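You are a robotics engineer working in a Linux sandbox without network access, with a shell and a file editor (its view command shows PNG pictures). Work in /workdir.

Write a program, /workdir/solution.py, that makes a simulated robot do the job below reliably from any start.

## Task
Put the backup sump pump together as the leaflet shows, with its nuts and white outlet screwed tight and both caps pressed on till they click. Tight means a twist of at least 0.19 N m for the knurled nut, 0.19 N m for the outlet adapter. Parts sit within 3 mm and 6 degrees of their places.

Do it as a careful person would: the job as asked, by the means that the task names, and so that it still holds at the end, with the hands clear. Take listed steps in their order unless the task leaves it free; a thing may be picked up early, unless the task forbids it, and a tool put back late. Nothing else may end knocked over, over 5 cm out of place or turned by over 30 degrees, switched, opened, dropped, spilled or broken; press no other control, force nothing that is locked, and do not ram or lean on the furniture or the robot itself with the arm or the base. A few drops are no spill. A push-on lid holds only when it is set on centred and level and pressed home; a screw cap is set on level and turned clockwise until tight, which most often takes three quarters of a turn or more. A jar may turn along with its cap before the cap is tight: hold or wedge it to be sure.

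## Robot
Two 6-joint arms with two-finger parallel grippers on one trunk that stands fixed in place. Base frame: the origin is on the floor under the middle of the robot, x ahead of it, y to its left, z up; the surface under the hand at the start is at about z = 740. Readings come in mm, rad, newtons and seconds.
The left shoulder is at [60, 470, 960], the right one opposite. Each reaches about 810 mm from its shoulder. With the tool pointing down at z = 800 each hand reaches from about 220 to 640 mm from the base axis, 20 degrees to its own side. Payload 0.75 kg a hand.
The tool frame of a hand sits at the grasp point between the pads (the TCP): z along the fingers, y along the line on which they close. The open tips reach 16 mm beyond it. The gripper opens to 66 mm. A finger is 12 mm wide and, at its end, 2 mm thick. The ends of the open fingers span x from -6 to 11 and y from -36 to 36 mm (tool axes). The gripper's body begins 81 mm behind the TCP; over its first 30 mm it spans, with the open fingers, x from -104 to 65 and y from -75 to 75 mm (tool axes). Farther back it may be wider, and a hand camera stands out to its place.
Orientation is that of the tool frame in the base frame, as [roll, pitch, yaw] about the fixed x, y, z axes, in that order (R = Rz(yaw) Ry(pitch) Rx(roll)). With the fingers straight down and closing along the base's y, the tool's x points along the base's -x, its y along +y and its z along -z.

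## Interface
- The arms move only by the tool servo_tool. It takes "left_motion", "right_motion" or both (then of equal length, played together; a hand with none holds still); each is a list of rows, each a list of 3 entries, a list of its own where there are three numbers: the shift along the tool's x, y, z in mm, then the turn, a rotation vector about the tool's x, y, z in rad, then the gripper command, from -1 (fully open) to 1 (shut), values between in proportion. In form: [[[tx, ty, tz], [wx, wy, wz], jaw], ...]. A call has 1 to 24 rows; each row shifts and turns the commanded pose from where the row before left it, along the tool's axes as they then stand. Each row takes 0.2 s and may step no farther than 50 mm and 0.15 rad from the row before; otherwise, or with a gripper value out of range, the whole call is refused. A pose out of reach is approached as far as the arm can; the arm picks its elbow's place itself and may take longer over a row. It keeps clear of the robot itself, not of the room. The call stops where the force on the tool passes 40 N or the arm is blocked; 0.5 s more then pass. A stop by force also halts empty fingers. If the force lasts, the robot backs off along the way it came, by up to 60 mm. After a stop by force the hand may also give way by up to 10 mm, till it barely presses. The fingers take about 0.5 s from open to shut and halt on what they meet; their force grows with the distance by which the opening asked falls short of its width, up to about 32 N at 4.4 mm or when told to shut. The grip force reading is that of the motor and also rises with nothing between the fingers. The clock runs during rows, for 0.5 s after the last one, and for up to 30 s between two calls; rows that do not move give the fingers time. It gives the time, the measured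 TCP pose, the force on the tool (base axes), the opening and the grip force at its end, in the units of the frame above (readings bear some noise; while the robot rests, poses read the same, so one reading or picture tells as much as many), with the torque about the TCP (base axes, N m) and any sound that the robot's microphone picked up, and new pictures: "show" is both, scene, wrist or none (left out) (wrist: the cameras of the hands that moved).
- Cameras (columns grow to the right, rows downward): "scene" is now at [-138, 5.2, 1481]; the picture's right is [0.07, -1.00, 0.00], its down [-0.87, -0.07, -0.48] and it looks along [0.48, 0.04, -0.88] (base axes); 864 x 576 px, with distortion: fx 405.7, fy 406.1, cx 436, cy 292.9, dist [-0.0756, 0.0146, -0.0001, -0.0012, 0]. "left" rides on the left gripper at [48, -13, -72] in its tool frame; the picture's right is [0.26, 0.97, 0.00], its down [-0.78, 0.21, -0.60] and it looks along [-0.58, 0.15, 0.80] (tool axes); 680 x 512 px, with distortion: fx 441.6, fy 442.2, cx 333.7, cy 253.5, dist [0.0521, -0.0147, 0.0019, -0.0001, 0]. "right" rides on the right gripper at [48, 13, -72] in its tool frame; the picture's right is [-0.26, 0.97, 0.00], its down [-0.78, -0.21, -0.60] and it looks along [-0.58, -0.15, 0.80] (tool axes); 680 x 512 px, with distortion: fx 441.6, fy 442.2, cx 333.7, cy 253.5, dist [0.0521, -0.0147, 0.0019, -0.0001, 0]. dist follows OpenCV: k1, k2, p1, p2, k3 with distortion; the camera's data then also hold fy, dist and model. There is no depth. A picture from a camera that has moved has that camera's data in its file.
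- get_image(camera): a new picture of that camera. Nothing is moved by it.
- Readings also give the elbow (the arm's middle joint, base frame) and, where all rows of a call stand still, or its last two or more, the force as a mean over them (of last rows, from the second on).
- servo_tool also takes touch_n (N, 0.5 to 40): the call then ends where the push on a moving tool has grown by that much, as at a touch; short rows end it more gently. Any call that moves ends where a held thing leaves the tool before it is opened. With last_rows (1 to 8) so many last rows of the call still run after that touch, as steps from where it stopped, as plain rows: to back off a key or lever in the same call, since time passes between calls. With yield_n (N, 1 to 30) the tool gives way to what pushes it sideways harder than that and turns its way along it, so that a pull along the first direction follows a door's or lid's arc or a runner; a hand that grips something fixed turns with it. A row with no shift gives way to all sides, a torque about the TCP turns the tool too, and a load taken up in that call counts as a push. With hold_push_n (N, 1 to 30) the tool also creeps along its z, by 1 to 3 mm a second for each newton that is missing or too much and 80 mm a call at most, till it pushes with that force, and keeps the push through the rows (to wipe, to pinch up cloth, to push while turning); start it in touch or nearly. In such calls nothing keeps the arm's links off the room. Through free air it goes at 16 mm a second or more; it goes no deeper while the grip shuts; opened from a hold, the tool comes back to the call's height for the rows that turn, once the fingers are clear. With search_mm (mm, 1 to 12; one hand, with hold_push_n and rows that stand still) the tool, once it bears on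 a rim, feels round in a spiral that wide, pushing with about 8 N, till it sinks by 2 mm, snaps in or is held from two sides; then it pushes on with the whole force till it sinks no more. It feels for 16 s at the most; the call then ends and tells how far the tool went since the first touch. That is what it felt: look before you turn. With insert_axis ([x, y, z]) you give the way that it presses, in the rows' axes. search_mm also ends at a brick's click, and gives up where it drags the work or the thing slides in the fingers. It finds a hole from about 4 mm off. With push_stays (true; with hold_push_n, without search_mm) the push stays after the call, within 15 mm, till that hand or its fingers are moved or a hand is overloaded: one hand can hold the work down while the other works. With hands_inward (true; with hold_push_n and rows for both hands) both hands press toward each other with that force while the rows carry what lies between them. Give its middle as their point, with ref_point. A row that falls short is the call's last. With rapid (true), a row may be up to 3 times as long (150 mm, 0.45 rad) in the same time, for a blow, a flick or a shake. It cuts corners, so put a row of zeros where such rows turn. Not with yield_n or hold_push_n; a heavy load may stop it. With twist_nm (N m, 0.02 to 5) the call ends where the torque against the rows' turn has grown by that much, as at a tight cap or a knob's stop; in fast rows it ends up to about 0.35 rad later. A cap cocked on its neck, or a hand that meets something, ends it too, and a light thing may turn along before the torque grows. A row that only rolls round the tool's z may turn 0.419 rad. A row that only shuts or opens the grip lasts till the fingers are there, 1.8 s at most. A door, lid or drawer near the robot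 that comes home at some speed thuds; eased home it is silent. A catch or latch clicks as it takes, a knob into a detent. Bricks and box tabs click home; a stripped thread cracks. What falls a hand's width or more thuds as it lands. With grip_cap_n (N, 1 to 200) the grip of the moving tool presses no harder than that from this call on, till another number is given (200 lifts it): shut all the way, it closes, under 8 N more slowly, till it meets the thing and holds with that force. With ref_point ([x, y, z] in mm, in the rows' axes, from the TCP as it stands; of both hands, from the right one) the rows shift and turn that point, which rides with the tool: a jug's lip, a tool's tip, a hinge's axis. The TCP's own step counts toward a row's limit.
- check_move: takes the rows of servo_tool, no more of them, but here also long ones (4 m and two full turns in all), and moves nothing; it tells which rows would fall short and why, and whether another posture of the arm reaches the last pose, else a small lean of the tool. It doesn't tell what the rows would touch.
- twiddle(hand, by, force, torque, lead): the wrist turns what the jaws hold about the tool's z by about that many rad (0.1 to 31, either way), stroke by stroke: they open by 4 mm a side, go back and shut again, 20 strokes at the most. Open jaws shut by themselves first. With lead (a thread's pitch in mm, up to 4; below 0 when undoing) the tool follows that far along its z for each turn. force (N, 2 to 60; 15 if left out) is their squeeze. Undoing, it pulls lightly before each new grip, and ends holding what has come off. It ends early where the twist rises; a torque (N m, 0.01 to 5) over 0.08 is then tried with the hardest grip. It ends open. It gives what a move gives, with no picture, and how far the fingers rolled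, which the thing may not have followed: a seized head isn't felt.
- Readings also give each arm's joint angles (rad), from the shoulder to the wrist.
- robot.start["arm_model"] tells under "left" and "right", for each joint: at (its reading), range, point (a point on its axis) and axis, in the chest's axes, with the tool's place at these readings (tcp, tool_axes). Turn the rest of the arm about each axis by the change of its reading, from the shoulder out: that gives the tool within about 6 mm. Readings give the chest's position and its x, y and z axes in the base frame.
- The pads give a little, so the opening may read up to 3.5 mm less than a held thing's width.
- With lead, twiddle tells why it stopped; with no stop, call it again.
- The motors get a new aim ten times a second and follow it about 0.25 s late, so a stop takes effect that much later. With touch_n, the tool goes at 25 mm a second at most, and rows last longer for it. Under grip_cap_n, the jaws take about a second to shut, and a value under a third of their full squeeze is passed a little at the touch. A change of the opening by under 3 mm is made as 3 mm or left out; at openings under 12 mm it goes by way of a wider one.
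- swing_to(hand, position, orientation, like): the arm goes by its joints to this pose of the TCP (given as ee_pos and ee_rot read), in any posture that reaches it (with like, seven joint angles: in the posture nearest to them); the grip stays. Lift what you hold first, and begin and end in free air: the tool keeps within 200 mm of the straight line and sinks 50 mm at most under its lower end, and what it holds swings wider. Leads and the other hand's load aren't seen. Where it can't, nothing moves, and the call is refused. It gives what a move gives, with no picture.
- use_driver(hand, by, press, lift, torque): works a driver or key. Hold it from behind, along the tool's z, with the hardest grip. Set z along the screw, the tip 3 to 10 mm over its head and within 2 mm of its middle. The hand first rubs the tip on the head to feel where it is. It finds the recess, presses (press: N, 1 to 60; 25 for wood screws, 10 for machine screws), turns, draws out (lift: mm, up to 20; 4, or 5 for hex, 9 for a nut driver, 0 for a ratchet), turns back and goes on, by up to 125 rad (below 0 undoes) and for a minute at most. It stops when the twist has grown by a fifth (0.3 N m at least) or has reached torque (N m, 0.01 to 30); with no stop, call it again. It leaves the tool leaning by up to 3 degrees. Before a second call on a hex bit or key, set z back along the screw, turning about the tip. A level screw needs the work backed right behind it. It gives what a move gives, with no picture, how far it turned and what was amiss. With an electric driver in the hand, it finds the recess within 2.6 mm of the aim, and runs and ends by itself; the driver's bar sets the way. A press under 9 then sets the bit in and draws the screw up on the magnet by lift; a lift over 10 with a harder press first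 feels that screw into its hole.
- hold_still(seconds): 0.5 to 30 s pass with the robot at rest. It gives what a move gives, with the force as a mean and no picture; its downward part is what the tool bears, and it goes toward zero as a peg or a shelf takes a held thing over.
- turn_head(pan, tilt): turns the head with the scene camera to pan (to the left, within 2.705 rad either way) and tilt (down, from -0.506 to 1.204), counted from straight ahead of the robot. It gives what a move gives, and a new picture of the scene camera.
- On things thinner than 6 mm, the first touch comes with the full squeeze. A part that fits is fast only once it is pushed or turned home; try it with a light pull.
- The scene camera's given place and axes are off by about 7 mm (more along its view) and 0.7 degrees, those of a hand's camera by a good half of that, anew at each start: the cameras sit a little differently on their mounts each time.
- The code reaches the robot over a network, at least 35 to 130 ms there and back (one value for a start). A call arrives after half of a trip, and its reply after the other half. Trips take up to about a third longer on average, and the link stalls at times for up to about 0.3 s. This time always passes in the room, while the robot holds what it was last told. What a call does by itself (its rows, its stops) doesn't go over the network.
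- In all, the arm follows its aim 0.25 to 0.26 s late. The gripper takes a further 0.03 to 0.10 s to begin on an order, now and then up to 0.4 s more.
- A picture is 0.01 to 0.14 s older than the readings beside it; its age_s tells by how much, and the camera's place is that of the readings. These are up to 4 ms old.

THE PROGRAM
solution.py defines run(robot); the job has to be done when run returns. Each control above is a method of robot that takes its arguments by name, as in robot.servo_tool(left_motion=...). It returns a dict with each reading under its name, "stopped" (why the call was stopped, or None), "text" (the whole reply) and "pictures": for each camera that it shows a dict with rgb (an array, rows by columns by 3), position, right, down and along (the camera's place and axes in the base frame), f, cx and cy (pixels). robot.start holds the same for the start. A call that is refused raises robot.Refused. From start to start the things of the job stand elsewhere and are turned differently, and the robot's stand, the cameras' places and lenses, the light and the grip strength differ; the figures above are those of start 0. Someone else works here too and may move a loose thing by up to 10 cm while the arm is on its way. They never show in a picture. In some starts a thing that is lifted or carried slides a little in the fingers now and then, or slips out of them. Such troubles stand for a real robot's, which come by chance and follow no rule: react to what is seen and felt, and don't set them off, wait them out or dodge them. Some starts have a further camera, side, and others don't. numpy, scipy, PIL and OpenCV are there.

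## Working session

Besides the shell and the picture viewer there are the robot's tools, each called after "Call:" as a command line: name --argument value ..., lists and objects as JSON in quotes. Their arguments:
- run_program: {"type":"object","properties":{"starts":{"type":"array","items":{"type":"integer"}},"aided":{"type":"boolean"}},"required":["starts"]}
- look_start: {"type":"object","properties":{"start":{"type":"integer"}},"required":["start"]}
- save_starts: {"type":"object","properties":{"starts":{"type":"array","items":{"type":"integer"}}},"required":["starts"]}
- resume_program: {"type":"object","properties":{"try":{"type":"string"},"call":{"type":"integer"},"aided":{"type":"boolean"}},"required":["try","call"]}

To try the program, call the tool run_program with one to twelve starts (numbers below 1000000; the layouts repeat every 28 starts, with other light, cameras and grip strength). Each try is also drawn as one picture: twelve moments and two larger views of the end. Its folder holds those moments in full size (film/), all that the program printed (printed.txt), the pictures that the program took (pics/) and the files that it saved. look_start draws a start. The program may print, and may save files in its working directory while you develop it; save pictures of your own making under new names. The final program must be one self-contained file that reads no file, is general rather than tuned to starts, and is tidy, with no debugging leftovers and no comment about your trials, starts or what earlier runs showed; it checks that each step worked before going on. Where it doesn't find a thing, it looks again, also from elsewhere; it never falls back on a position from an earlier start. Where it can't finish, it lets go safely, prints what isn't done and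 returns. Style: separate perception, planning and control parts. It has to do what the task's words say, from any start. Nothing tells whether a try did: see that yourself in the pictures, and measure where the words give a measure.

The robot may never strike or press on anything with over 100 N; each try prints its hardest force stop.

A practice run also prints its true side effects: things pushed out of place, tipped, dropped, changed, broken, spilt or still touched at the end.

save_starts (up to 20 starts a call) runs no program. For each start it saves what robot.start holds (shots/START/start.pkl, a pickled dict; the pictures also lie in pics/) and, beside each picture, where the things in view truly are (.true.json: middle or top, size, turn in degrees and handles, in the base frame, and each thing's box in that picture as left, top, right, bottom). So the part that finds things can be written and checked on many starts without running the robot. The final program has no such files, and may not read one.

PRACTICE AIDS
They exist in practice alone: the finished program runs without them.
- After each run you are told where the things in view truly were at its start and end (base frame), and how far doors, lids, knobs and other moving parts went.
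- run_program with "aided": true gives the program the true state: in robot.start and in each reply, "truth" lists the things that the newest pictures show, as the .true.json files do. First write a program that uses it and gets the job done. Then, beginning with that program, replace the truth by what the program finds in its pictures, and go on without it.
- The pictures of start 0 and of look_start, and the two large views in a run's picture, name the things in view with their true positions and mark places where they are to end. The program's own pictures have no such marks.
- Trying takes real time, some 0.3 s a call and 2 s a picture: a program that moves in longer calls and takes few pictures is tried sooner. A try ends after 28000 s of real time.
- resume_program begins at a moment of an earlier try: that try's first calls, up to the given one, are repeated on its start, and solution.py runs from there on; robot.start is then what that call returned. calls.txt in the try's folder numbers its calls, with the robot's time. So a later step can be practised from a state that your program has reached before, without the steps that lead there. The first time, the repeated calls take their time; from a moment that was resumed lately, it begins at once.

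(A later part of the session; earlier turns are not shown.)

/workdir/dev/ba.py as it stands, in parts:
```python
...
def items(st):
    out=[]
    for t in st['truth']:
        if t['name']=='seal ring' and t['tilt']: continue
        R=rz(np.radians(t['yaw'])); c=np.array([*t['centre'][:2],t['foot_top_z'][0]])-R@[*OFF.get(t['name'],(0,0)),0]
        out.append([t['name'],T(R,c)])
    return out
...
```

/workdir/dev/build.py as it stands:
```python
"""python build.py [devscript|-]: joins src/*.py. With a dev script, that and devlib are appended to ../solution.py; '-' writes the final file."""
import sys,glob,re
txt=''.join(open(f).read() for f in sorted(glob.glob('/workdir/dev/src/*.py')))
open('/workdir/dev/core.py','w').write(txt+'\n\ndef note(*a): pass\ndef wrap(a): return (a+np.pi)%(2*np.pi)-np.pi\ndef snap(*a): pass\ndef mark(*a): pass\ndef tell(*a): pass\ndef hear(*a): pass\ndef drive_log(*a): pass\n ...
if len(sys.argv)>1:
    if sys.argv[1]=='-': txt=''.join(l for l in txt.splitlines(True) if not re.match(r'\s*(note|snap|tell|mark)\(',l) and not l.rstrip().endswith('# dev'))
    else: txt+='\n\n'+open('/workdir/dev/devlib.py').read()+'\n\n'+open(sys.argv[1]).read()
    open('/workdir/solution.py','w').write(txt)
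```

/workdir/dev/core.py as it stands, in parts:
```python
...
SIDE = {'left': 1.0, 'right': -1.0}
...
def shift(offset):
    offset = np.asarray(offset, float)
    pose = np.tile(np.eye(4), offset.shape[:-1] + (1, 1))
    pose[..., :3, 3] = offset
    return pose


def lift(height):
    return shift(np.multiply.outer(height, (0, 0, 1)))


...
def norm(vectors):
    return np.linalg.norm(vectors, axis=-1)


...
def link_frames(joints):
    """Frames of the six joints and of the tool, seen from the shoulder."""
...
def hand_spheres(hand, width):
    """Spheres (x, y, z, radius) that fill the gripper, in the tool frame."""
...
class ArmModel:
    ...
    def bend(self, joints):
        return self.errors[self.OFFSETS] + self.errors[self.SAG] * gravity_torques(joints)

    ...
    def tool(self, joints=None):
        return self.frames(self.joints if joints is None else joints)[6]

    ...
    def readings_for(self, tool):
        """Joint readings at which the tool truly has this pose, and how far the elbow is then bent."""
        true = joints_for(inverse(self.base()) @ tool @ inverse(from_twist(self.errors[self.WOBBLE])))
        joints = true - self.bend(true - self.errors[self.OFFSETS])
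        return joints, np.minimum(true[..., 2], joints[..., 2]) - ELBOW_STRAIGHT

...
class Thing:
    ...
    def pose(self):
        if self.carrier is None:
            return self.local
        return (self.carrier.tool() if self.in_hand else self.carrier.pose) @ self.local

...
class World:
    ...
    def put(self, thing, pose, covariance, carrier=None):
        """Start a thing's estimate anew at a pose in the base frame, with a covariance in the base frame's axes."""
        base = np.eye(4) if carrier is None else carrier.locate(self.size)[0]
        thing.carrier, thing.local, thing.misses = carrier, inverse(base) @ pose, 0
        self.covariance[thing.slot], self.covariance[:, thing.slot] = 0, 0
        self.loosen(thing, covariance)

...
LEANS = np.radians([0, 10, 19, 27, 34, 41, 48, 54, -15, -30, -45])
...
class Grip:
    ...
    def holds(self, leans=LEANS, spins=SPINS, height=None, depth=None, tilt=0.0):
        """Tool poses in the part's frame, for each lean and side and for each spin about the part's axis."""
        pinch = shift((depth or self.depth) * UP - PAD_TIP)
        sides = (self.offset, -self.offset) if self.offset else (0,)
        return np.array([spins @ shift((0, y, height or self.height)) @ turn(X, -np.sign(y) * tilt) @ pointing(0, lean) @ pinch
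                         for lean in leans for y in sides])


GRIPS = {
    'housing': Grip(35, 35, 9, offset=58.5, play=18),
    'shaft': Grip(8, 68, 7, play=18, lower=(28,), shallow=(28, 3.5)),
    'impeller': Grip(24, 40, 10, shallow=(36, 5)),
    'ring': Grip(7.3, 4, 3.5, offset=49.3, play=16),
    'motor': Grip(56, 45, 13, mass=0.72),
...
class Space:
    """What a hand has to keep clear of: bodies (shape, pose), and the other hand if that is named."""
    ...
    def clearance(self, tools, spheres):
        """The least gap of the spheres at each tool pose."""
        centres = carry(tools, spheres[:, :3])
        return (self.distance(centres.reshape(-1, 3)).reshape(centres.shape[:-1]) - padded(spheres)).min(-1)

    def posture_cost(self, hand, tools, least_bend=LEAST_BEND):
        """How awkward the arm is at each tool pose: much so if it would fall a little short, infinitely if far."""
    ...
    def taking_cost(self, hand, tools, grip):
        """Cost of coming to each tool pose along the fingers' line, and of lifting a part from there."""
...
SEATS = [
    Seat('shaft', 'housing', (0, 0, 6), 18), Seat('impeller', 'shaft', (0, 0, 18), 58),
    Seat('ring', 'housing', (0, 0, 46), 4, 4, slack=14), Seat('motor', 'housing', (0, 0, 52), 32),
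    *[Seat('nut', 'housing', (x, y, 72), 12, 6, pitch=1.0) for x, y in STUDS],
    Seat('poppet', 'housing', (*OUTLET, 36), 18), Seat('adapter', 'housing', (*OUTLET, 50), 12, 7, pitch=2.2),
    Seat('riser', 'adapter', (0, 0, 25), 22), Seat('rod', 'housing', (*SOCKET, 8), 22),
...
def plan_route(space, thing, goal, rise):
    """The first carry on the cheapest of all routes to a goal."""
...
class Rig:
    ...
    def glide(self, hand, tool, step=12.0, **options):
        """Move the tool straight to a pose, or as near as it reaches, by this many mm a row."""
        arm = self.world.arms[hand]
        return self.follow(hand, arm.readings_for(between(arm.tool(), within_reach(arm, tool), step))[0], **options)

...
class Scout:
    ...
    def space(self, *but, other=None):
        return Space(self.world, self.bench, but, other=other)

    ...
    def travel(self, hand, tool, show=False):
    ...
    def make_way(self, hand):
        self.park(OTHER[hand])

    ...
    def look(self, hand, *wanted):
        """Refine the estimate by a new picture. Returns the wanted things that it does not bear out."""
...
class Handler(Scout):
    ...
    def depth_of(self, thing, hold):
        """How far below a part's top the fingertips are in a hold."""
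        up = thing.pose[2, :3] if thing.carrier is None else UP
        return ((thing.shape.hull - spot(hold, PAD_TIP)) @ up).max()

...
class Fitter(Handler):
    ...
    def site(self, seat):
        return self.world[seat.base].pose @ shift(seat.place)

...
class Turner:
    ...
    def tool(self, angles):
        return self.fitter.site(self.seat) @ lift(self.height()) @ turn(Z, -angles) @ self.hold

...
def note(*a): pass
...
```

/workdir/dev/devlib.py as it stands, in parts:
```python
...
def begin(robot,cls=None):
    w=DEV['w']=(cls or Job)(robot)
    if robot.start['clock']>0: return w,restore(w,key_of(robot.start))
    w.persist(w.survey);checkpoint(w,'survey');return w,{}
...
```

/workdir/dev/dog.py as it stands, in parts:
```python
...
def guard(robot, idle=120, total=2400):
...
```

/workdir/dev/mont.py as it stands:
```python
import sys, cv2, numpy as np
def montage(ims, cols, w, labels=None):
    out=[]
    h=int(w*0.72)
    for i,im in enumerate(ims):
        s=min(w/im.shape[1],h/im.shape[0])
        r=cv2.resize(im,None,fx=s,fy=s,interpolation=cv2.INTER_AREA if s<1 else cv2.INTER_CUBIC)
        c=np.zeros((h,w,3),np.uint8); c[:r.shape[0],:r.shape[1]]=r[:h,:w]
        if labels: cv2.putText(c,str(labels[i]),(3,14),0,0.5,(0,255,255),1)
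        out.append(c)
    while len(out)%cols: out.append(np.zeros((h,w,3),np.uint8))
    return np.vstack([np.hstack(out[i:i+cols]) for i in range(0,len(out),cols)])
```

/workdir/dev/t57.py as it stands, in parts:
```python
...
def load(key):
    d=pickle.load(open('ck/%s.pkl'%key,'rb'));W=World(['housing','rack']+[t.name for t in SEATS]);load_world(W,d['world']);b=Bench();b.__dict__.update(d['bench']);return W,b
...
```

View /workdir/runs/057_start1027/film/10_1100s.png

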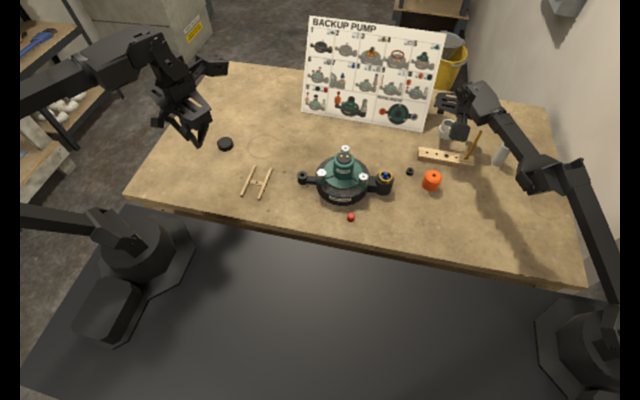

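```bash
cd /workdir/dev; cat > t59.py <<'EOF'
from vis import *
import pickle,glob,os
np.set_printoptions(precision=2,suppress=True,linewidth=200)
s=pickle.load(open(sorted(glob.glob('/workdir/shots/*/start.pkl'))[0],'rb'))
for j in s['arm_model']['right']['joints'] if 'joints' in s['arm_model']['right'] else s['arm_model']['right'].items(): print(j)
rows=[]
for f in sorted(glob.glob('/workdir/runs/*/drive.pkl')):
    R=[]
    with open(f,'rb') as fh:
        try:
            while True: R.append(pickle.load(fh))
        except Exception: pass
    for h in SIDE:
        X=[r for r in R if r['hand']==h and np.degrees(r['path'][-1][1])>64.5]
        if X:
            r=max(X,key=lambda r:r['path'][-1][1])
            print(os.path.basename(os.path.dirname(f)),h,len(X),'wanted %.1f got %.1f  max got %.1f'%(np.degrees(r['path'][-1][1]),np.degrees(r['end'][1]),max(np.degrees(x['end'][1]) for x in X)),'waist %.0f elbow %.0f'%tuple(np.degrees(r['end'][[0,2]])),r['done'],r['free'],r['reply'][h+'_ft_force'])
EOF
python t59.py; grep -n "ELBOW_STRAIGHT\|LOWEST_SHOULDER" src/*.py; grep -n "class ArmModel" -A75 src/40_world.py
```

```text
('at', [0.6833, 0.01868, 0.0, 1.62455, 0.00314, 1.5125, 0.68033])
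('range', [[-3.05433, 3.05433], [-1.81514, 1.22173], [0.0, 0.0], [0.03491, 3.10669], [-3.05433, 3.05433], [-1.8326, 2.19911], [-3.05433, 3.05433]])
('point', [[60.0, -470.0, -48.0], [60.0, -470.0, 0.0], [60.0, -470.0, 0.0], [110.5, -428.9, 298.8], [265.2, -302.9, 284.4], [342.6, -239.9, 277.1], [341.2, -240.6, 172.4]])
('axis', [[0.0, 0.0, 1.0], [-0.6314, 0.7755, 0.0], [0.0, 0.0, 0.0], [-0.6314, 0.7755, 0.0], [0.7734, 0.6297, -0.0724], [-0.6312, 0.7756, 0.0032], [-0.013, -0.0065, -0.9999]])
('slides', [False, False, False, False, False, False, False])
('tcp', [340.0, -241.2, 77.4])
('tool_axes', [[-0.9999, -0.002, 0.0123], [-0.0021, 1.0, -0.0065], [-0.0122, -0.0065, -0.9999]])
041_start102 right 1 wanted 64.6 got 63.9  max got 63.9 waist 57 elbow 46 True False [-7.6, -8.3, 8.3]
041_start111 left 1 wanted 65.3 got 65.3  max got 65.3 waist -45 elbow 40 True True [-12.0, 11.7, 1.8]
043_start22 right 68 wanted 69.4 got 69.1  max got 69.5 waist 35 elbow 58 True True [13.1, 8.4, -7.3]
043_start4 left 4 wanted 64.6 got 64.4  max got 64.8 waist -66 elbow 46 True True [-6.6, 14.3, 3.0]
045_start21 left 1 wanted 66.9 got 67.0  max got 67.0 waist 22 elbow 48 True True [-12.0, -6.3, 3.8]
046_start10 left 4 wanted 69.4 got 69.6  max got 69.6 waist -3 elbow 43 True True [-16.7, 0.5, 4.1]
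046_start20 right 6 wanted 68.3 got 68.3  max got 68.5 waist 7 elbow 44 True True [-11.5, -1.4, 3.4]
046_start22 right 11 wanted 68.9 got 68.6  max got 68.9 waist 36 elbow 24 True True [-8.5, -5.7, 2.0]
046_start7 left 1 wanted 64.7 got 64.7  max got 64.7 waist -59 elbow 46 True True [-8.4, 14.0, 2.8]
047_start0 right 3 wanted 68.3 got 65.9  max got 65.9 waist 2 elbow 31 True True [-17.4, 0.2, 1.8]
047_start3 right 1 wanted 66.1 got 66.5  max got 66.5 waist 5 elbow 23 True True [10.4, 0.8, -0.4]
047_start8 left 4 wanted 67.9 got 68.0  max got 68.0 waist -33 elbow 43 True True [-13.5, 8.0, 2.9]
048_start11 right 2 wanted 65.4 got 65.1  max got 65.1 waist 51 elbow 58 True True [-7.2, -8.7, 5.6]
048_start16 left 1 wanted 66.4 got 66.2  max got 66.2 waist -10 elbow 46 True True [-17.2, 3.1, 3.5]
048_start17 right 1 wanted 66.6 got 66.4  max got 66.4 waist 15 elbow 46 True True [-15.4, -3.2, 4.5]
049_start25 left 3 wanted 68.3 got 68.4  max got 68.4 waist -41 elbow 35 True True [-12.6, 10.7, 3.2]
049_start25 right 12 wanted 67.7 got 67.4  max got 67.4 waist 62 elbow 20 True False [-2.1, -5.6, 8.7]
049_start52 left 1 wanted 65.4 got 65.4  max got 65.4 waist -37 elbow 43 True True [-14.7, 10.6, 2.8]
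049_start52 right 1 wanted 64.9 got 65.0  max got 65.0 waist 33 elbow 52 True True [-11.8, -7.2, 4.6]
049_start55 left 8 wanted 69.0 got 68.9  max got 68.9 waist -47 elbow 22 True False [-8.5, 9.4, 1.7]
052_start27 left 1 wanted 65.2 got 65.2  max got 65.2 waist -45 elbow 39 True True [-11.0, 11.8, 3.5]
054_start1011 right 1 wanted 65.4 got 65.1  max got 65.1 waist 5 elbow 24 True True [-15.3, -1.8, 0.7]
054_start1016 left 1 wanted 64.6 got 64.4  max got 64.4 waist -37 elbow 50 True True [-10.9, 7.6, 3.9]
055_start1016 left 2 wanted 64.7 got 64.6  max got 64.8 waist -37 elbow 49 True True [-12.1, 8.0, 3.0]
055_start39 right 7 wanted 65.5 got 65.6  max got 65.6 waist 51 elbow 57 True True [-3.8, -3.9, 3.7]
055_start40 left 3 wanted 65.3 got 65.3  max got 65.3 waist -13 elbow 43 True True [-14.6, 3.4, 2.8]
055_start40 right 1 wanted 67.3 got 67.5  max got 67.5 waist 27 elbow 30 True True [-10.0, -4.7, 1.7]
055_start50 right 5 wanted 68.7 got 68.4  max got 68.4 waist 35 elbow 30 True True [2.7, 1.8, 1.3]
src/10_geometry.py:15:ELBOW_STRAIGHT = np.arctan2(60, 300)
src/10_geometry.py:124:    waist, elbow = bearing(wrist), bend + ELBOW_STRAIGHT
src/10_geometry.py:125:    shoulder = (np.arctan2(norm(wrist[..., :2]), wrist[..., 2]) - ELBOW_STRAIGHT
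src/40_world.py:43:        return joints, np.minimum(true[..., 2], joints[..., 2]) - ELBOW_STRAIGHT
src/50_plan.py:9:LOWEST_SHOULDER, LEAST_BEND = 1.2, 0.28
src/50_plan.py:122:                + 12 * (shoulder > LOWEST_SHOULDER))
src/50_plan.py:167:    return options[np.argmax((bend > 0.6 * LEAST_BEND) & (joints[:, 1] < LOWEST_SHOULDER + 0.012))]
src/60_control.py:157:        return 'force' in self.drives[hand].stop and self.world.arms[hand].joints[2] < ELBOW_STRAIGHT + 0.8
7:class ArmModel:
8-    """How an arm's true pose differs from its readings."""
9-    OFFSETS, SAG, BASE, WOBBLE, MOUNT = (slice(6 * i, 6 * i + 6) for i in range(5))
10-    SPREADS = np.r_[np.radians([1.5, 1.5, 2, 3, 2.5, 2]), np.radians([0, 0.08, 0.12, 0.5, 0.5, 0]),
11-                    [3.0] * 3, [0.008] * 3, [0.8] * 3, [0.004] * 3, [0.25] * 3, [0.002] * 3]
12-
13-    def __init__(self, hand, slot):
14-        self.hand, self.slot = hand, slot
15-        self.errors = np.zeros(len(self.SPREADS))
16-        self.mount = nominal_mount(hand)
17-        self.joints, self.width = None, OPEN
18-        self.bench_tone, self.window = None, None
19-
20-    def base(self):
21-        return shift(SHOULDER[self.hand]) @ from_twist(self.errors[self.BASE])
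22-
23-    def bend(self, joints):
24-        return self.errors[self.OFFSETS] + self.errors[self.SAG] * gravity_torques(joints)
25-
26-    def frames(self, joints):
27-        frames = [self.base() @ frame for frame in link_frames(joints + self.bend(joints))]
28-        return frames[:6] + [frames[6] @ from_twist(self.errors[self.WOBBLE])]
29-
30-    def tool(self, joints=None):
31-        return self.frames(self.joints if joints is None else joints)[6]
32-
33-    def camera_on_tool(self):
34-        return self.mount @ from_twist(self.errors[self.MOUNT])
35-
36-    def camera(self):
37-        return self.tool() @ self.camera_on_tool()
38-
39-    def readings_for(self, tool):
40-        """Joint readings at which the tool truly has this pose, and how far the elbow is then bent."""
41-        true = joints_for(inverse(self.base()) @ tool @ inverse(from_twist(self.errors[self.WOBBLE])))
42-        joints = true - self.bend(true - self.errors[self.OFFSETS])
43-        return joints, np.minimum(true[..., 2], joints[..., 2]) - ELBOW_STRAIGHT
44-
45-    def locate(self, size):
46-        """The tool's pose, and its twist in the base frame for each of the estimate's errors."""
47-        frames = self.frames(self.joints)
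48-        axes = np.array([adjoint(frame)[:, 3 + axis] for frame, axis in zip(frames, JOINT_AXES)]).T
49-        jacobian = np.zeros((6, size))
50-        jacobian[:, self.slot] = np.hstack([axes, axes * gravity_torques(self.joints), adjoint(self.base()),
51-                                            adjoint(frames[6]), np.zeros((6, 6))])
52-        return frames[6], jacobian
53-
54-    def correct(self, change):
55-        self.errors += change[self.slot]
56-
57-
58-class Thing:
59-    """A part or a piece of furniture. Its pose is given in the frame of what carries it, if anything does.
60-
61-    One that is upset may have fallen over. Its haunt is the seat it was last at, its decoys are places that only looked like it.
62-    """
63-
64-    def __init__(self, name, slot):
65-        self.name, self.shape, self.slot = name, SHAPES[name], slot
66-        self.carrier, self.local = None, None
67-        self.rests = [self.shape.resting(tilt) for tilt in np.radians([0, *FALLEN_TILTS.get(name, ())])]
68-        self.misses, self.fixed, self.upset, self.haunt, self.decoys = 0, False, False, None, []
69-
70-    @property
71-    def known(self):
72-        return self.local is not None and (self.carrier is None or self.in_hand or self.carrier.known)
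73-
74-    @property
75-    def pose(self):
76-        if self.carrier is None:
77-            return self.local
78-        return (self.carrier.tool() if self.in_hand else self.carrier.pose) @ self.local
79-
80-    @property
81-    def in_hand(self):
82-        return isinstance(self.carrier, ArmModel)
```

```bash
cd /workdir/dev; cat > t60.py <<'EOF'
from vis import *
import pickle,glob,os,re
from t57 import load
np.set_printoptions(precision=1,suppress=True,linewidth=200)
def lastkey(d):
    K=[l.split()[-1] for l in open(d+'/log.txt') if 'CHECKPOINT' in l]
    return K[-1] if K else None
for f in sorted(glob.glob('/workdir/runs/*/drive.pkl')):
    R=[];d=os.path.dirname(f)
    with open(f,'rb') as fh:
        try:
            while True: R.append(pickle.load(fh))
        except Exception: pass
    for h in SIDE:
        X=[r for r in R if r['hand']==h and np.degrees(r['path'][-1][1])>66.3]
        if '058' in d and h=='right': X=[dict(end=np.radians([26,66.1,34.1,-15.3,48.4,-146.8]),path=[np.zeros(6)])]
        if X and lastkey(d):
            try: W,b=load(lastkey(d))
            except Exception as e: print(d,e);continue
            a=W.arms[h];r=max(X,key=lambda r:r['end'][1]);sd=np.sqrt(np.diag(W.covariance)[a.slot][1])
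            print(os.path.basename(d),h,'wanted %.1f got %.1f'%(np.degrees(r['path'][-1][1]),np.degrees(r['end'][1])),'true %.1f'%np.degrees((r['end']+a.bend(r['end']))[1]),'sd %.1f'%np.degrees(sd),'bend',np.degrees(a.bend(r['end'])))
EOF
python t60.py; W=200 ./lg 047_start0 | grep -v '? ' | grep -n -i -B3 -A6 'stop ' | head -80
```

```text
043_start22 right wanted 69.3 got 69.5 true 69.9 sd 0.3 bend [ 0.8  0.4 -0.8 -2.8 -0.6 -3.5]
045_start21 left wanted 66.9 got 67.0 true 66.9 sd 0.5 bend [ 2.  -0.1 -0.5 -5.9  0.4 -0.5]
046_start10 left wanted 69.4 got 69.6 true 69.8 sd 0.2 bend [-1.1  0.1 -0.7  0.1 -3.2 -1.1]
046_start20 right wanted 68.3 got 68.5 true 68.3 sd 0.3 bend [-1.5 -0.1 -0.3  3.1  2.9 -1.2]
046_start22 right wanted 68.7 got 68.9 true 69.0 sd 0.2 bend [ 0.8  0.1 -0.6 -2.8 -0.8 -3.5]
047_start0 right wanted 68.3 got 65.9 true 66.4 sd 0.2 bend [ 1.3  0.5  0.3 -7.1  1.6 -2.7]
047_start8 left wanted 67.9 got 68.0 true 68.3 sd 0.2 bend [-0.4  0.3  0.1  2.8  1.3 -1.2]
048_start16 left wanted 66.4 got 66.2 true 66.5 sd 0.2 bend [ 1.9  0.3  0.1 -3.4  3.  -0.7]
048_start17 right wanted 66.6 got 66.4 true 66.9 sd 0.2 bend [ 1.7  0.5 -0.3 -3.6 -1.9  3.7]
049_start25 left wanted 68.3 got 68.4 true 68.5 sd 0.2 bend [ 0.5  0.1 -0.3 -2.2 -0.9  0.8]
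049_start25 right wanted 67.7 got 67.4 true 67.2 sd 0.2 bend [ 0.4 -0.2 -0.4 -1.8 -0.3 -1.5]
049_start55 left wanted 69.0 got 68.9 true 69.0 sd 0.2 bend [ 0.6  0.1 -0.2 -2.4  0.5  4.5]
055_start40 right wanted 67.3 got 67.5 true 67.1 sd 0.3 bend [ 0.4 -0.4  0.  -0.4 -1.5 -3.3]
055_start50 right wanted 68.7 got 68.4 true 68.4 sd 0.2 bend [ 0.8 -0.1 -0.4 -2.8 -0.8 -3.6]
058_start1027 right wanted 0.0 got 66.1 true 65.9 sd 0.4 bend [-0.1 -0.2  0.1 -1.1  3.2  0.1]
13-  86.3     pic 11 left seen float bumper nut ring motor nut housing adapter | miss
14-  86.3     pic 12 left seen housing motor | miss
15-  86.3     pic 13 left seen float nut motor housing adapter | miss
16:  86.3     pic 14 left seen float bumper nut nut poppet stop riser housing adapter | miss
17-  86.3     pic 15 left seen bumper nut ring motor impeller nut housing | miss
18:  86.3     pic 16 right seen float stop nut nut bumper housing adapter | miss
19-  86.3     pic 17 right seen nut nut motor rack rod shaft | miss
20-  86.3     pic 18 right seen nut motor rack housing shaft | miss
21-  86.3     pic 19 right seen bumper nut ring motor impeller nut housing | miss
22:  86.3     pic 20 right seen float bumper nut nut stop rack rod housing shaft adapter | miss
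23-  86.3 search ['cap'] right 188.95 [ 482.8 -396.1 1041.8]
24: 103.3     pic 21 right seen poppet rack rod riser stop adapter | miss
25- 103.3 search ['cap'] left 187.05 [ 475.   357.4 1041.8]
26- 120.0     pic 22 left seen ring cap impeller motor | miss
27- 120.0 search [] left 113.6 [532.7 522.2 937.5]
28- 126.0     pic 23 left seen cap | miss
29- 127.2 [real 94] CHECKPOINT survey call 31 127.2_5347_-3512
30- 127.2 drag plan [('l', 127), ('l', 127), ('l', 153)] ['nut']
--
383- 725.2     pic 119 right seen housing cap motor | miss
384- 725.2 SETBACK the nut is not seen where it should be
385- 729.5 search [] left 78.24 [501.5 313.6 945.6]
386: 731.0   stop stopped in row 1 (right hand): the held thing left the tool; the commanded pose is now the measured one F [0.5, 0.3, -0.2] M [-0.09, 0.04, 0.03]
387- 731.7   anchor None [-0.  -0.1  0.1  0.1 -0.2 -0. ] F [0.6, 2.6, -2.7] M [0.08, -0.09, -0.05]
388- 731.7 SETBACK the right arm was stopped on its way
389- 734.5 search ['nut'] right 81.87 [ 317.3 -130.3  937.5]
390- 735.4   anchor None [ 0.  -0.  -0.   0.1 -0.3  0. ] F [5.4, 8.4, -0.1] M [0.02, 0.06, 0.01]
391- 740.8     pic 120 right seen bumper nut nut motor cap nut housing | miss
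392- 740.8 search [] right 28.72 [ 403.5 -191.   904.2]
--
588-1099.7 [real 1569] CHECKPOINT fit poppet call 470 1099.7_3865_1620
589-1099.7 [real 1569] ===== adapter
590-1099.7 leg adapter right goal 3.33 goal [0.  1.3] lean 41.0
591:1109.4     pic 158 right seen stop riser adapter | miss
592:1111.2     pic 159 right seen stop riser adapter | miss
593-1111.2   settle [-0.8 -0.6 -0.5]
594-1112.9     pic 160 right seen riser adapter | miss
595-1112.9   settle [-1.4  0.6 -0.8]
596-1113.9   settle [-3.1 -0.  -3.2]
597-1114.6   settle [-3.5 -1.2 -1.5]
598-1116.9   shut adapter 41.4 32.4
599-1118.6     pic 161 right seen riser | miss adapter1
600-1118.6 SETBACK the adapter is not seen where it should be
601-1122.1 search [] left 67.81 [376.7 -90.7 888.6]
602:1140.7     pic 162 left seen float rack rod riser stop | miss adapter1
603-1140.7 search [] left 28.29 [437.4 -89.5 904.2]
604:1146.1     pic 163 left seen float rack rod riser housing stop | miss adapter1
605-1146.1 [real 1614] ===== adapter
606-1169.0     pic 164 right seen adapter | miss
607-1170.6     pic 165 right seen adapter | miss
608-1170.6   at [ 0.1 -3.2 25.9] tilt 0.48 [0. 0.]
609-1171.9     pic 166 right seen cap adapter | miss
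610-1171.9   at [-0.3 -2.4 16.4] tilt 0.39 [0. 0.]
--
765-1406.7 [real 1987] CHECKPOINT fit bumper call 602 1406.7_-722_-3497
766-1406.7 [real 1987] ===== float
767-1406.7 leg float right goal 0.12 goal [0.7 0. ] lean 0.0
768:1425.1     pic 209 right seen stop float rack | miss poppet3
769:1426.8     pic 210 right seen rack float stop | miss poppet3
770-1426.8   settle [-1.  -0.1 -0.5]
771-1429.0     pic 211 right seen rack float | miss poppet3
772-1429.0   settle [-0.6  0.6 -0.9]
773-1430.7   shut float 46.4 32.3
774:1432.5     pic 212 right seen rack float stop | miss poppet3
775-1432.5   in hand [-0.3  0.  -1.1  0.2 -0.   0.2]
776-1437.8     pic 213 right seen housing float motor | miss poppet3
777-1439.5     pic 214 right seen housing float motor | miss poppet3
778-1439.5   at [ -1.2   0.3 112.3] tilt 0.35 [0. 0.]
779-1441.2     pic 215 right seen housing float motor | miss poppet3
780-1441.2   at [ -0.1   0.  102.7] tilt 0.38 [0. 0.]
--
831-1511.1    TRUE terminal cap in housing [ -1.    0.2 114. ] foot [854.0, 874.0] tilt 0 yaw -135.0
832-1512.7 [real 2141] CHECKPOINT fit cap call 648 1512.7_439_-3518
833-1512.7 [real 2141] ===== stop
834:1512.7 leg stop right goal 0.59 goal [0.6 0. ] lean 0.0
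835:1528.6     pic 229 right seen stop rack | miss poppet3
836:1530.2     pic 230 right seen stop rack | miss poppet3
837-1530.2   settle [-1.5  0.2 -0.5]
838:1532.0     pic 231 right seen stop | miss poppet3
839-1532.0   settle [ 0.9 -0.3 -1.8]
```

```bash
cd /workdir/dev; cat > y8.py <<'EOF'
def run(robot):
    robot=guard(robot,idle=400,total=4200)
    w,extra=begin(robot)
    th=w.world['adapter'];seat=next(s for s in SEATS if s.name==th.name)
    leg=plan_route(w.space(),th,shift((425-501,3,0))@w.site(seat)@lift(seat.release),30)
    hand,hold=leg.hand,leg.hold;arm=w.arms[hand]
    w.make_way(hand)
    above=w.depth_of(th,hold);w.rig.drives[hand].opening=GRIPS['adapter'].opening
    w.travel(hand,th.pose@hold@lift(-above-45),show=True)
    for back in (above+8,above,above-6,above-12,above-18,0):
        w.look(hand,th);goal=th.pose@hold@lift(-back)
        ok=w.rig.glide(hand,goal,5,still=2,show=True);r=w.rig.reply
        note('back',back,ok,'want',np.degrees(arm.readings_for(goal)[0]),'got',np.degrees(arm.joints),'aim',np.degrees(w.rig.drives[hand].aim),'miss',(arm.tool()-goal)[:3,3],'F',r[hand+'_ft_force'],'M',r[hand+'_moment'],'elbow',r[hand+'_elbow'],r['stopped'])
        w.rig.robot.get_image(camera='scene')
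        if not ok: break
    note('== end')
EOF
python build.py y8.py
```

```text
(no output)
```

Call:
resume_program --try "058_start1027" --call 31 --aided true

```text
start 1027: the program ran to its end; ended at 153 s after 16 calls; force stops 1, the hardest at 40 N; side effects: none; picture: runs/059_start1027/film.png
truly, at the start (base frame, mm): pump housing middle [501.0, 81.0, 782.0], turned -95.0 degrees; impeller shaft middle [590.0, -145.0, 782.0], turned -90.0 degrees; impeller middle [348.0, 470.0, 766.0], turned -54.0 degrees; seal ring middle [375.0, 335.0, 755.0], turned -90.0 degrees; pump motor middle [653.0, 397.0, 776.0], turned 148.0 degrees; check poppet middle [453.0, -257.0, 759.0], turned 25.0 degrees; riser pipe middle [620.0, -370.0, 780.0], turned 35.0 degrees; float rod middle [590.0, -265.0, 811.0], turned -90.0 degrees; float bumper middle [514.0, -101.0, 747.0], turned 83.0 degrees; float middle [479.0, -162.0, 765.0], turned -39.0 degrees; knurled nut middle [384.0, 236.0, 748.0], turned -95.0 degrees; knurled nut middle [379.0, -143.0, 748.0], turned 45.0 degrees; knurled nut middle [319.0, 205.0, 748.0], turned 90.0 degrees; terminal cap middle [497.0, 485.0, 750.0], turned 60.0 degrees; outlet adapter middle [710.0, -205.0, 763.0], turned -136.0 degrees; float stop middle [317.0, 45.0, 749.0], turned 54.0 degrees
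truly, at the end (base frame, mm): pump housing middle [501.0, 81.0, 782.0], turned -95.0 degrees; impeller shaft middle [590.0, -145.0, 782.0], turned -90.0 degrees; impeller middle [348.0, 470.0, 766.0], turned -54.0 degrees; seal ring middle [375.0, 335.0, 755.0], turned -90.0 degrees; pump motor middle [653.0, 397.0, 776.0], turned 148.0 degrees; check poppet middle [453.0, -257.0, 759.0], turned 25.0 degrees; riser pipe middle [620.0, -370.0, 780.0], turned 35.0 degrees; float rod middle [590.0, -265.0, 811.0], turned -90.0 degrees; float bumper middle [514.0, -101.0, 747.0], turned 83.0 degrees; float middle [479.0, -162.0, 765.0], turned -39.0 degrees; knurled nut middle [384.0, 236.0, 748.0], turned -95.0 degrees; knurled nut middle [379.0, -143.0, 748.0], turned 45.0 degrees; knurled nut middle [319.0, 205.0, 748.0], turned 90.0 degrees; terminal cap middle [497.0, 485.0, 750.0], turned 60.0 degrees; outlet adapter middle [710.0, -205.0, 763.0], turned -136.0 degrees; float stop middle [317.0, 45.0, 749.0], turned 54.0 degrees
```

```bash
cd /workdir/dev; cp final_c.py ../solution.py; W=330 ./lg 059 | grep -v '? '; ls ../runs/059*/pics | tail -30 | tr '\n' ' '
```

```text
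 125.1 leg adapter right goal 7.7 goal [0.4 0. ] lean 30.0
 140.0     pic 1 right seen rack adapter shaft rod | miss
 142.9 back 25.83 True want [  26.5   61.4   42.9  -16.1   46.3 -145.5] got [  26.6   61.3   43.2  -16.3   45.9 -145.4] aim [  26.3   60.9   42.1  -16.2   46.4 -145.6] miss [ 0.3 -0.1 -0.2] F [-15.5, -8.1, 1.8] M [0.07, -0.2, 0.07] elbow [321.0, -338.8, 1051.0] None
 142.9     pic 2 right seen rack adapter | miss
 144.6 back 17.83 True want [  26.4   63.4   40.2  -15.9   46.9 -145.8] got [  26.4   63.2   40.5  -16.    46.7 -145.9] aim [  26.2   62.9   39.3  -15.9   47.1 -146.1] miss [ 0.3 -0.1  0.8] F [-16.2, -8.2, 1.0] M [0.07, -0.21, 0.05] elbow [324.1, -339.1, 1040.9] None
 144.6     pic 3 right seen adapter | miss
 146.3 back 11.83 True want [  26.3   65.    38.   -15.7   47.5 -146.3] got [  26.3   64.6   38.7  -15.8   47.  -146.2] aim [  26.1   64.6   36.9  -15.7   47.7 -146.5] miss [-0.3 -0.1  0.3] F [-16.7, -9.1, 3.1] M [0.08, -0.23, 0.1] elbow [325.9, -338.9, 1034.0] None
 146.3     pic 4 right seen adapter | miss
 147.9 back 5.83 True want [  26.1   66.8   35.4  -15.5   48.2 -146.7] got [  26.1   66.1   36.7  -15.5   47.3 -146.7] aim [  25.9   66.5   34.1  -15.4   48.6 -147. ] miss [-0.8 -0.1  0.2] F [-17.3, -8.0, 1.7] M [0.08, -0.21, 0.09] elbow [328.0, -337.9, 1026.0] None
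 147.9     pic 5 right seen adapter | miss
 149.6 back -0.17 True want [  26.    68.7   32.5  -15.2   49.1 -147.2] got [  26.    66.3   33.7  -15.2   48.3 -147.2] aim [  25.8   68.6   30.9  -15.1   49.7 -147.5] miss [ 4.2  2.3 21.8] F [-32.4, -15.9, 7.9] M [0.06, -0.22, 0.09] elbow [328.8, -339.0, 1024.0] None
 149.6     pic 6 right seen adapter | miss
 151.7   stop stopped in row 6 (right hand): the force on the tool passed its limit at 40 N (the readings are from after the F [6.6, 3.6, 1.5] M [-0.16, 0.18, -0.01]
 152.5   anchor None [-0.  -0.2 -0.2  0.3  0.2 -0.3] F [0.6, 1.2, 0.0] M [-0.08, 0.16, -0.07]
 152.5 back 0 False want [  26.    68.9   32.2  -15.1   49.3 -147.3] got [  25.9   65.9   30.7  -14.4   50.4 -148.2] aim [  25.9   64.9   29.7  -14.7   50.5 -148. ] miss [ 9.2  4.8 44.3] F [0.6, 1.2, 0.0] M [-0.08, 0.16, -0.07] elbow [328.0, -339.1, 1027.8] None
 152.5 [real 81] == end
054_right.json 054_right.png 056_right.json 056_right.png 057_scene.json 057_scene.png 058_right.json 058_right.png 059_scene.json 059_scene.png 060_right.json 060_right.png 061_scene.json 061_scene.png 062_right.json 062_right.png 063_scene.json 063_scene.png 064_right.json 064_right.png 065_scene.json 065_scene.png 066_right.json 066_right.png 068_scene.json 068_scene.png 
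```

Call:
save_starts --starts '[1027,1028,1029,1030]'

```text
shots/1027: start.pkl, pics/000_scene.true.json, pics/000_right.true.json, pics/000_left.true.json, pics/000_side.true.json
shots/1028: start.pkl, pics/000_scene.true.json, pics/000_right.true.json, pics/000_left.true.json, pics/000_side.true.json
shots/1029: start.pkl, pics/000_scene.true.json, pics/000_right.true.json, pics/000_left.true.json
shots/1030: start.pkl, pics/000_scene.true.json, pics/000_right.true.json, pics/000_left.true.json, pics/000_side.true.json
```

```bash
cd /workdir/dev; python - <<'EOF'
import pickle,glob,numpy as np
for f in sorted(glob.glob('/workdir/shots/*/start.pkl')):
    s=pickle.load(open(f,'rb'))
    print(f.split('/')[-2],[np.degrees(s['arm_model'][h]['range'][1]).round(1).tolist() for h in ('left','right')],s['chest position'],s['arm_model']['right']['point'][1])
EOF
python - <<'EOF'
import pickle,numpy as np
np.set_printoptions(precision=1,suppress=True,linewidth=200)
R=[]
with open('/workdir/runs/047_start0/drive.pkl','rb') as fh:
    try:
        while True: R.append(pickle.load(fh))
    except Exception: pass
for r in R:
    if np.degrees(r['path'][-1][1])>63: print(r['reply']['clock'],r['hand'],np.degrees(r['path'][-1]),np.degrees(r['end']),np.degrees(r['aim'][1:3]),r['reply'][r['hand']+'_ft_force'],r['done'])
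EOF
```

```text
0 [[-104.0, 70.0], [-104.0, 70.0]] [0.2, 0.1, 959.9] [60.0, -470.0, 0.0]
1 [[-104.0, 70.0], [-104.0, 70.0]] [0.0, 0.2, 960.0] [60.0, -470.0, 0.0]
10 [[-104.0, 70.0], [-104.0, 70.0]] [0.1, -0.0, 960.1] [60.0, -470.0, 0.0]
1027 [[-104.0, 70.0], [-104.0, 70.0]] [-0.1, -0.1, 960.0] [60.0, -470.0, 0.0]
1028 [[-104.0, 70.0], [-104.0, 70.0]] [0.1, 0.1, 960.1] [60.0, -470.0, 0.0]
1029 [[-104.0, 70.0], [-104.0, 70.0]] [0.0, -0.0, 960.0] [60.0, -470.0, 0.0]
1030 [[-104.0, 70.0], [-104.0, 70.0]] [-0.1, -0.1, 959.8] [60.0, -470.0, 0.0]
11 [[-104.0, 70.0], [-104.0, 70.0]] [0.0, -0.0, 960.1] [60.0, -470.0, 0.0]
12 [[-104.0, 70.0], [-104.0, 70.0]] [0.0, -0.2, 960.0] [60.0, -470.0, 0.0]
13 [[-104.0, 70.0], [-104.0, 70.0]] [0.1, -0.1, 960.0] [60.0, -470.0, 0.0]
14 [[-104.0, 70.0], [-104.0, 70.0]] [-0.2, -0.1, 960.0] [60.0, -470.0, 0.0]
15 [[-104.0, 70.0], [-104.0, 70.0]] [-0.0, -0.1, 959.9] [60.0, -470.0, 0.0]
16 [[-104.0, 70.0], [-104.0, 70.0]] [-0.1, -0.1, 960.1] [60.0, -470.0, 0.0]
17 [[-104.0, 70.0], [-104.0, 70.0]] [-0.0, 0.0, 960.0] [60.0, -470.0, 0.0]
18 [[-104.0, 70.0], [-104.0, 70.0]] [-0.1, 0.0, 960.0] [60.0, -470.0, 0.0]
19 [[-104.0, 70.0], [-104.0, 70.0]] [0.0, -0.1, 960.0] [60.0, -470.0, 0.0]
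2 [[-104.0, 70.0], [-104.0, 70.0]] [0.1, 0.2, 960.0] [60.0, -470.0, 0.0]
20 [[-104.0, 70.0], [-104.0, 70.0]] [-0.1, 0.1, 960.2] [60.0, -470.0, 0.0]
21 [[-104.0, 70.0], [-104.0, 70.0]] [0.1, -0.0, 960.1] [60.0, -470.0, 0.0]
22 [[-104.0, 70.0], [-104.0, 70.0]] [-0.0, -0.1, 960.1] [60.0, -470.0, 0.0]
23 [[-104.0, 70.0], [-104.0, 70.0]] [0.0, -0.0, 960.0] [60.0, -470.0, 0.0]
24 [[-104.0, 70.0], [-104.0, 70.0]] [-0.0, -0.1, 960.0] [60.0, -470.0, 0.0]
25 [[-104.0, 70.0], [-104.0, 70.0]] [-0.1, 0.0, 960.0] [60.0, -470.0, 0.0]
26 [[-104.0, 70.0], [-104.0, 70.0]] [-0.1, -0.1, 960.0] [60.0, -470.0, 0.0]
27 [[-104.0, 70.0], [-104.0, 70.0]] [0.0, -0.1, 960.0] [60.0, -470.0, 0.0]
3 [[-104.0, 70.0], [-104.0, 70.0]] [0.0, 0.1, 960.1] [60.0, -470.0, 0.0]
4 [[-104.0, 70.0], [-104.0, 70.0]] [-0.0, -0.2, 960.0] [60.0, -470.0, 0.0]
5 [[-104.0, 70.0], [-104.0, 70.0]] [0.2, 0.1, 960.1] [60.0, -470.0, 0.0]
6 [[-104.0, 70.0], [-104.0, 70.0]] [0.1, 0.2, 960.1] [60.0, -470.0, 0.0]
7 [[-104.0, 70.0], [-104.0, 70.0]] [0.1, -0.0, 959.9] [60.0, -470.0, 0.0]
8 [[-104.0, 70.0], [-104.0, 70.0]] [-0.1, 0.1, 960.0] [60.0, -470.0, 0.0]
9 [[-104.0, 70.0], [-104.0, 70.0]] [0.0, 0.0, 959.9] [60.0, -470.0, 0.0]
713.2 right [ 35.5  64.9  45.1  15.7  34.6 -10.7] [ 35.6  64.7  45.5  15.7  34.  -10.6] [64.2 44.4] [-12.6, -8.7, 4.0] True
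1095.9 right [62.2 65.1 31.7  5.4 50.1  6.8] [62.2 65.2 31.5  5.5 49.9  6.6] [64.5 31.3] [-8.1, -14.9, 2.8] True
1098.4 right [62.2 63.9 29.8  5.7 52.9  6.4] [62.2 64.2 29.   5.6 53.4  6.3] [61.2 29.4] [0.5, 0.2, -5.2] True
1284.0 right [  2.7  68.3  25.8  -2.4 122.6 -11.6] [  2.3  65.9  30.6  -1.9 120.2 -12. ] [67.6 25.5] [-17.4, 0.2, 1.8] True
```

View /workdir/runs/059_start1027/pics/065_scene.png

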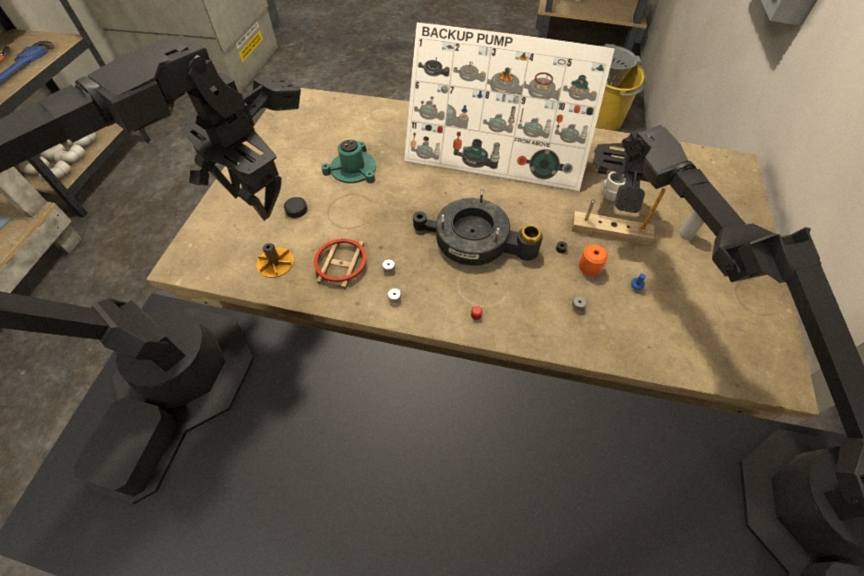

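```bash
cd /workdir/dev; cat > t61.py <<'EOF'
from vis import *
from t57 import load
np.set_printoptions(precision=1,suppress=True,linewidth=220)
W,b=load('125.1_3714_-3310');th=W['adapter'];g=GRIPS['adapter']
W.put(W['shaft'],W['housing'].pose@lift(6),np.eye(6))
for but in ([],[W['rod']]):
    sp=Space(W,b,but);holds=g.holds();tools=th.pose@holds
    c=sp.taking_cost('right',tools,g);q,bend=W.arms['right'].readings_for(tools)
    gap=sp.clearance(tools.reshape(-1,4,4),hand_spheres('right',g.opening)).reshape(c.shape)
    for i,l in enumerate(LEANS):
        o=np.argsort(c[i])[:3];k=np.argmin(np.where(np.isfinite(sp.posture_cost('right',tools[i])),q[i,:,1],9))
        print('%4.0f'%np.degrees(l),' | '.join('spin %3d cost %5.1f sh %.1f el %.0f gap %.0f'%(15*j,c[i,j],np.degrees(q[i,j,1]),np.degrees(q[i,j,2]),gap[i,j]) for j in list(o)+[k]))
    print()
EOF
python t61.py
```

```text
   0 spin   0 cost   inf sh 76.8 el 11 gap -17 | spin  15 cost   inf sh 76.8 el 11 gap -6 | spin  30 cost   inf sh 76.8 el 11 gap -27 | spin   0 cost   inf sh 76.8 el 11 gap -17
  10 spin   0 cost   inf sh 76.9 el 11 gap -6 | spin  15 cost   inf sh 76.9 el 11 gap 0 | spin  30 cost   inf sh 76.9 el 11 gap -17 | spin   0 cost   inf sh 76.9 el 11 gap -6
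  19 spin   0 cost   inf sh 77.6 el 11 gap 3 | spin  15 cost   inf sh 77.6 el 11 gap 6 | spin  30 cost   inf sh 77.6 el 11 gap 6 | spin   0 cost   inf sh 77.6 el 11 gap 3
  27 spin   0 cost   inf sh 78.6 el 11 gap 6 | spin  15 cost   inf sh 71.0 el 26 gap 6 | spin  30 cost   inf sh 71.2 el 26 gap 6 | spin   0 cost   inf sh 78.6 el 11 gap 6
  34 spin  15 cost   1.5 sh 62.8 el 46 gap 6 | spin   0 cost   3.4 sh 65.8 el 39 gap 6 | spin  45 cost   3.8 sh 66.2 el 39 gap 6 | spin  15 cost   1.5 sh 62.8 el 46 gap 6
  41 spin  15 cost   2.9 sh 59.0 el 56 gap 6 | spin 345 cost   6.9 sh 68.4 el 37 gap 6 | spin  45 cost  10.8 sh 62.0 el 50 gap 6 | spin  15 cost   2.9 sh 59.0 el 56 gap 6
  48 spin 345 cost   4.4 sh 66.0 el 46 gap 6 | spin   0 cost   inf sh 59.8 el 59 gap 6 | spin  30 cost   inf sh 57.2 el 64 gap -19 | spin   0 cost   inf sh 59.8 el 59 gap 6
  54 spin 345 cost   4.3 sh 65.4 el 50 gap 6 | spin   0 cost   inf sh 59.3 el 63 gap 6 | spin  30 cost   inf sh 56.7 el 69 gap -33 | spin   0 cost   inf sh 59.3 el 63 gap 6
 -15 spin   0 cost   inf sh 77.5 el 11 gap -17 | spin  15 cost   inf sh 77.5 el 11 gap -42 | spin  30 cost   inf sh 77.5 el 11 gap -42 | spin   0 cost   inf sh 77.5 el 11 gap -17
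 -30 spin 180 cost   6.7 sh 68.3 el 33 gap 6 | spin 225 cost   7.1 sh 68.7 el 33 gap 6 | spin   0 cost   inf sh 79.1 el 11 gap -36 | spin 180 cost   6.7 sh 68.3 el 33 gap 6
 -45 spin 165 cost   5.0 sh 66.4 el 44 gap 6 | spin   0 cost   inf sh 81.4 el 11 gap -37 | spin  30 cost   inf sh 81.4 el 11 gap -81 | spin 195 cost   inf sh 57.4 el 63 gap -8

   0 spin   0 cost   inf sh 76.8 el 11 gap -17 | spin  15 cost   inf sh 76.8 el 11 gap -6 | spin  30 cost   inf sh 76.8 el 11 gap -27 | spin   0 cost   inf sh 76.8 el 11 gap -17
  10 spin   0 cost   inf sh 76.9 el 11 gap -6 | spin  15 cost   inf sh 76.9 el 11 gap 0 | spin  30 cost   inf sh 76.9 el 11 gap -17 | spin   0 cost   inf sh 76.9 el 11 gap -6
  19 spin   0 cost   inf sh 77.6 el 11 gap 3 | spin  15 cost   inf sh 77.6 el 11 gap 6 | spin  30 cost   inf sh 77.6 el 11 gap 6 | spin   0 cost   inf sh 77.6 el 11 gap 3
  27 spin   0 cost   inf sh 78.6 el 11 gap 6 | spin  15 cost   inf sh 71.0 el 26 gap 6 | spin  30 cost   inf sh 71.2 el 26 gap 6 | spin   0 cost   inf sh 78.6 el 11 gap 6
  34 spin  15 cost   1.5 sh 62.8 el 46 gap 6 | spin  30 cost   1.5 sh 62.9 el 45 gap 6 | spin   0 cost   3.4 sh 65.8 el 39 gap 6 | spin  15 cost   1.5 sh 62.8 el 46 gap 6
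  41 spin   0 cost   2.0 sh 61.7 el 51 gap 6 | spin  45 cost   2.0 sh 62.0 el 50 gap 6 | spin  30 cost   2.7 sh 59.1 el 56 gap 6 | spin  15 cost   2.8 sh 59.0 el 56 gap 6
  48 spin  45 cost   2.6 sh 60.1 el 58 gap 6 | spin   0 cost   2.9 sh 59.8 el 59 gap 6 | spin 345 cost   3.7 sh 66.0 el 46 gap 6 | spin   0 cost   2.9 sh 59.8 el 59 gap 6
  54 spin 345 cost   3.5 sh 65.4 el 50 gap 6 | spin  45 cost   3.9 sh 59.6 el 63 gap 6 | spin   0 cost   4.2 sh 59.3 el 63 gap 6 | spin   0 cost   4.2 sh 59.3 el 63 gap 6
 -15 spin   0 cost   inf sh 77.5 el 11 gap -17 | spin  15 cost   inf sh 77.5 el 11 gap -42 | spin  30 cost   inf sh 77.5 el 11 gap -42 | spin   0 cost   inf sh 77.5 el 11 gap -17
 -30 spin 180 cost   6.7 sh 68.3 el 33 gap 6 | spin 225 cost   7.1 sh 68.7 el 33 gap 6 | spin   0 cost   inf sh 79.1 el 11 gap -36 | spin 180 cost   6.7 sh 68.3 el 33 gap 6
 -45 spin 180 cost   2.8 sh 60.1 el 57 gap 6 | spin 225 cost   3.5 sh 60.3 el 57 gap 6 | spin 165 cost   4.2 sh 66.4 el 44 gap 6 | spin 195 cost   6.1 sh 57.4 el 63 gap 6
```

```bash
cd /workdir/dev; cat > t62.py <<'EOF'
from vis import *
import pickle,glob,os
np.set_printoptions(precision=1,suppress=True,linewidth=200)
M=[];big=[]
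for f in sorted(glob.glob('/workdir/runs/04[6-9]*/drive.pkl')+glob.glob('/workdir/runs/05*/drive.pkl')):
    R=[]
    with open(f,'rb') as fh:
        try:
            while True: R.append(pickle.load(fh))
        except Exception: pass
    for r in R:
        if r['free'] and r['done'] and r['still']==1 and not r['load']:
            a,b,s=(link_frames(q)[6][:3,3] for q in (r['path'][-1],r['end'],r['start']))
            if a[2]<s[2]-3:
                M.append(norm(a-b))
                if M[-1]>8: big.append((os.path.basename(os.path.dirname(f)),r['reply']['clock'],r['hand'],(b-a).round(1),np.degrees(r['path'][-1][:3]).round(),r['reply'][r['hand']+'_gripper_width'],r['reply'][r['hand']+'_finger_force']))
M=np.array(M);print(len(M),np.percentile(M,[50,90,99,99.9,100]))
for b in big: print(*b)
EOF
python t62.py
```

```text
3437 [ 1.4  2.9  5.4  8.8 17.8]
046_start10 1374.1 right [-0.3 -0.4 -8.1] [60. 58. 40.] 6.7 33.2
049_start25 1253.0 right [ 1.5  3.7 15.9] [62. 66. 25.] 6.7 33.2
049_start25 1261.0 right [ 1.1  1.1 11.5] [62. 65. 25.] 6.7 32.3
049_start25 2116.1 left [13.9 -6.1  9.3] [-28.  41. 101.] 40.6 0.1
055_start43 1537.4 left [-2.9  4.3 -7.7] [-58.  51.  55.] 65.8 0.1
```

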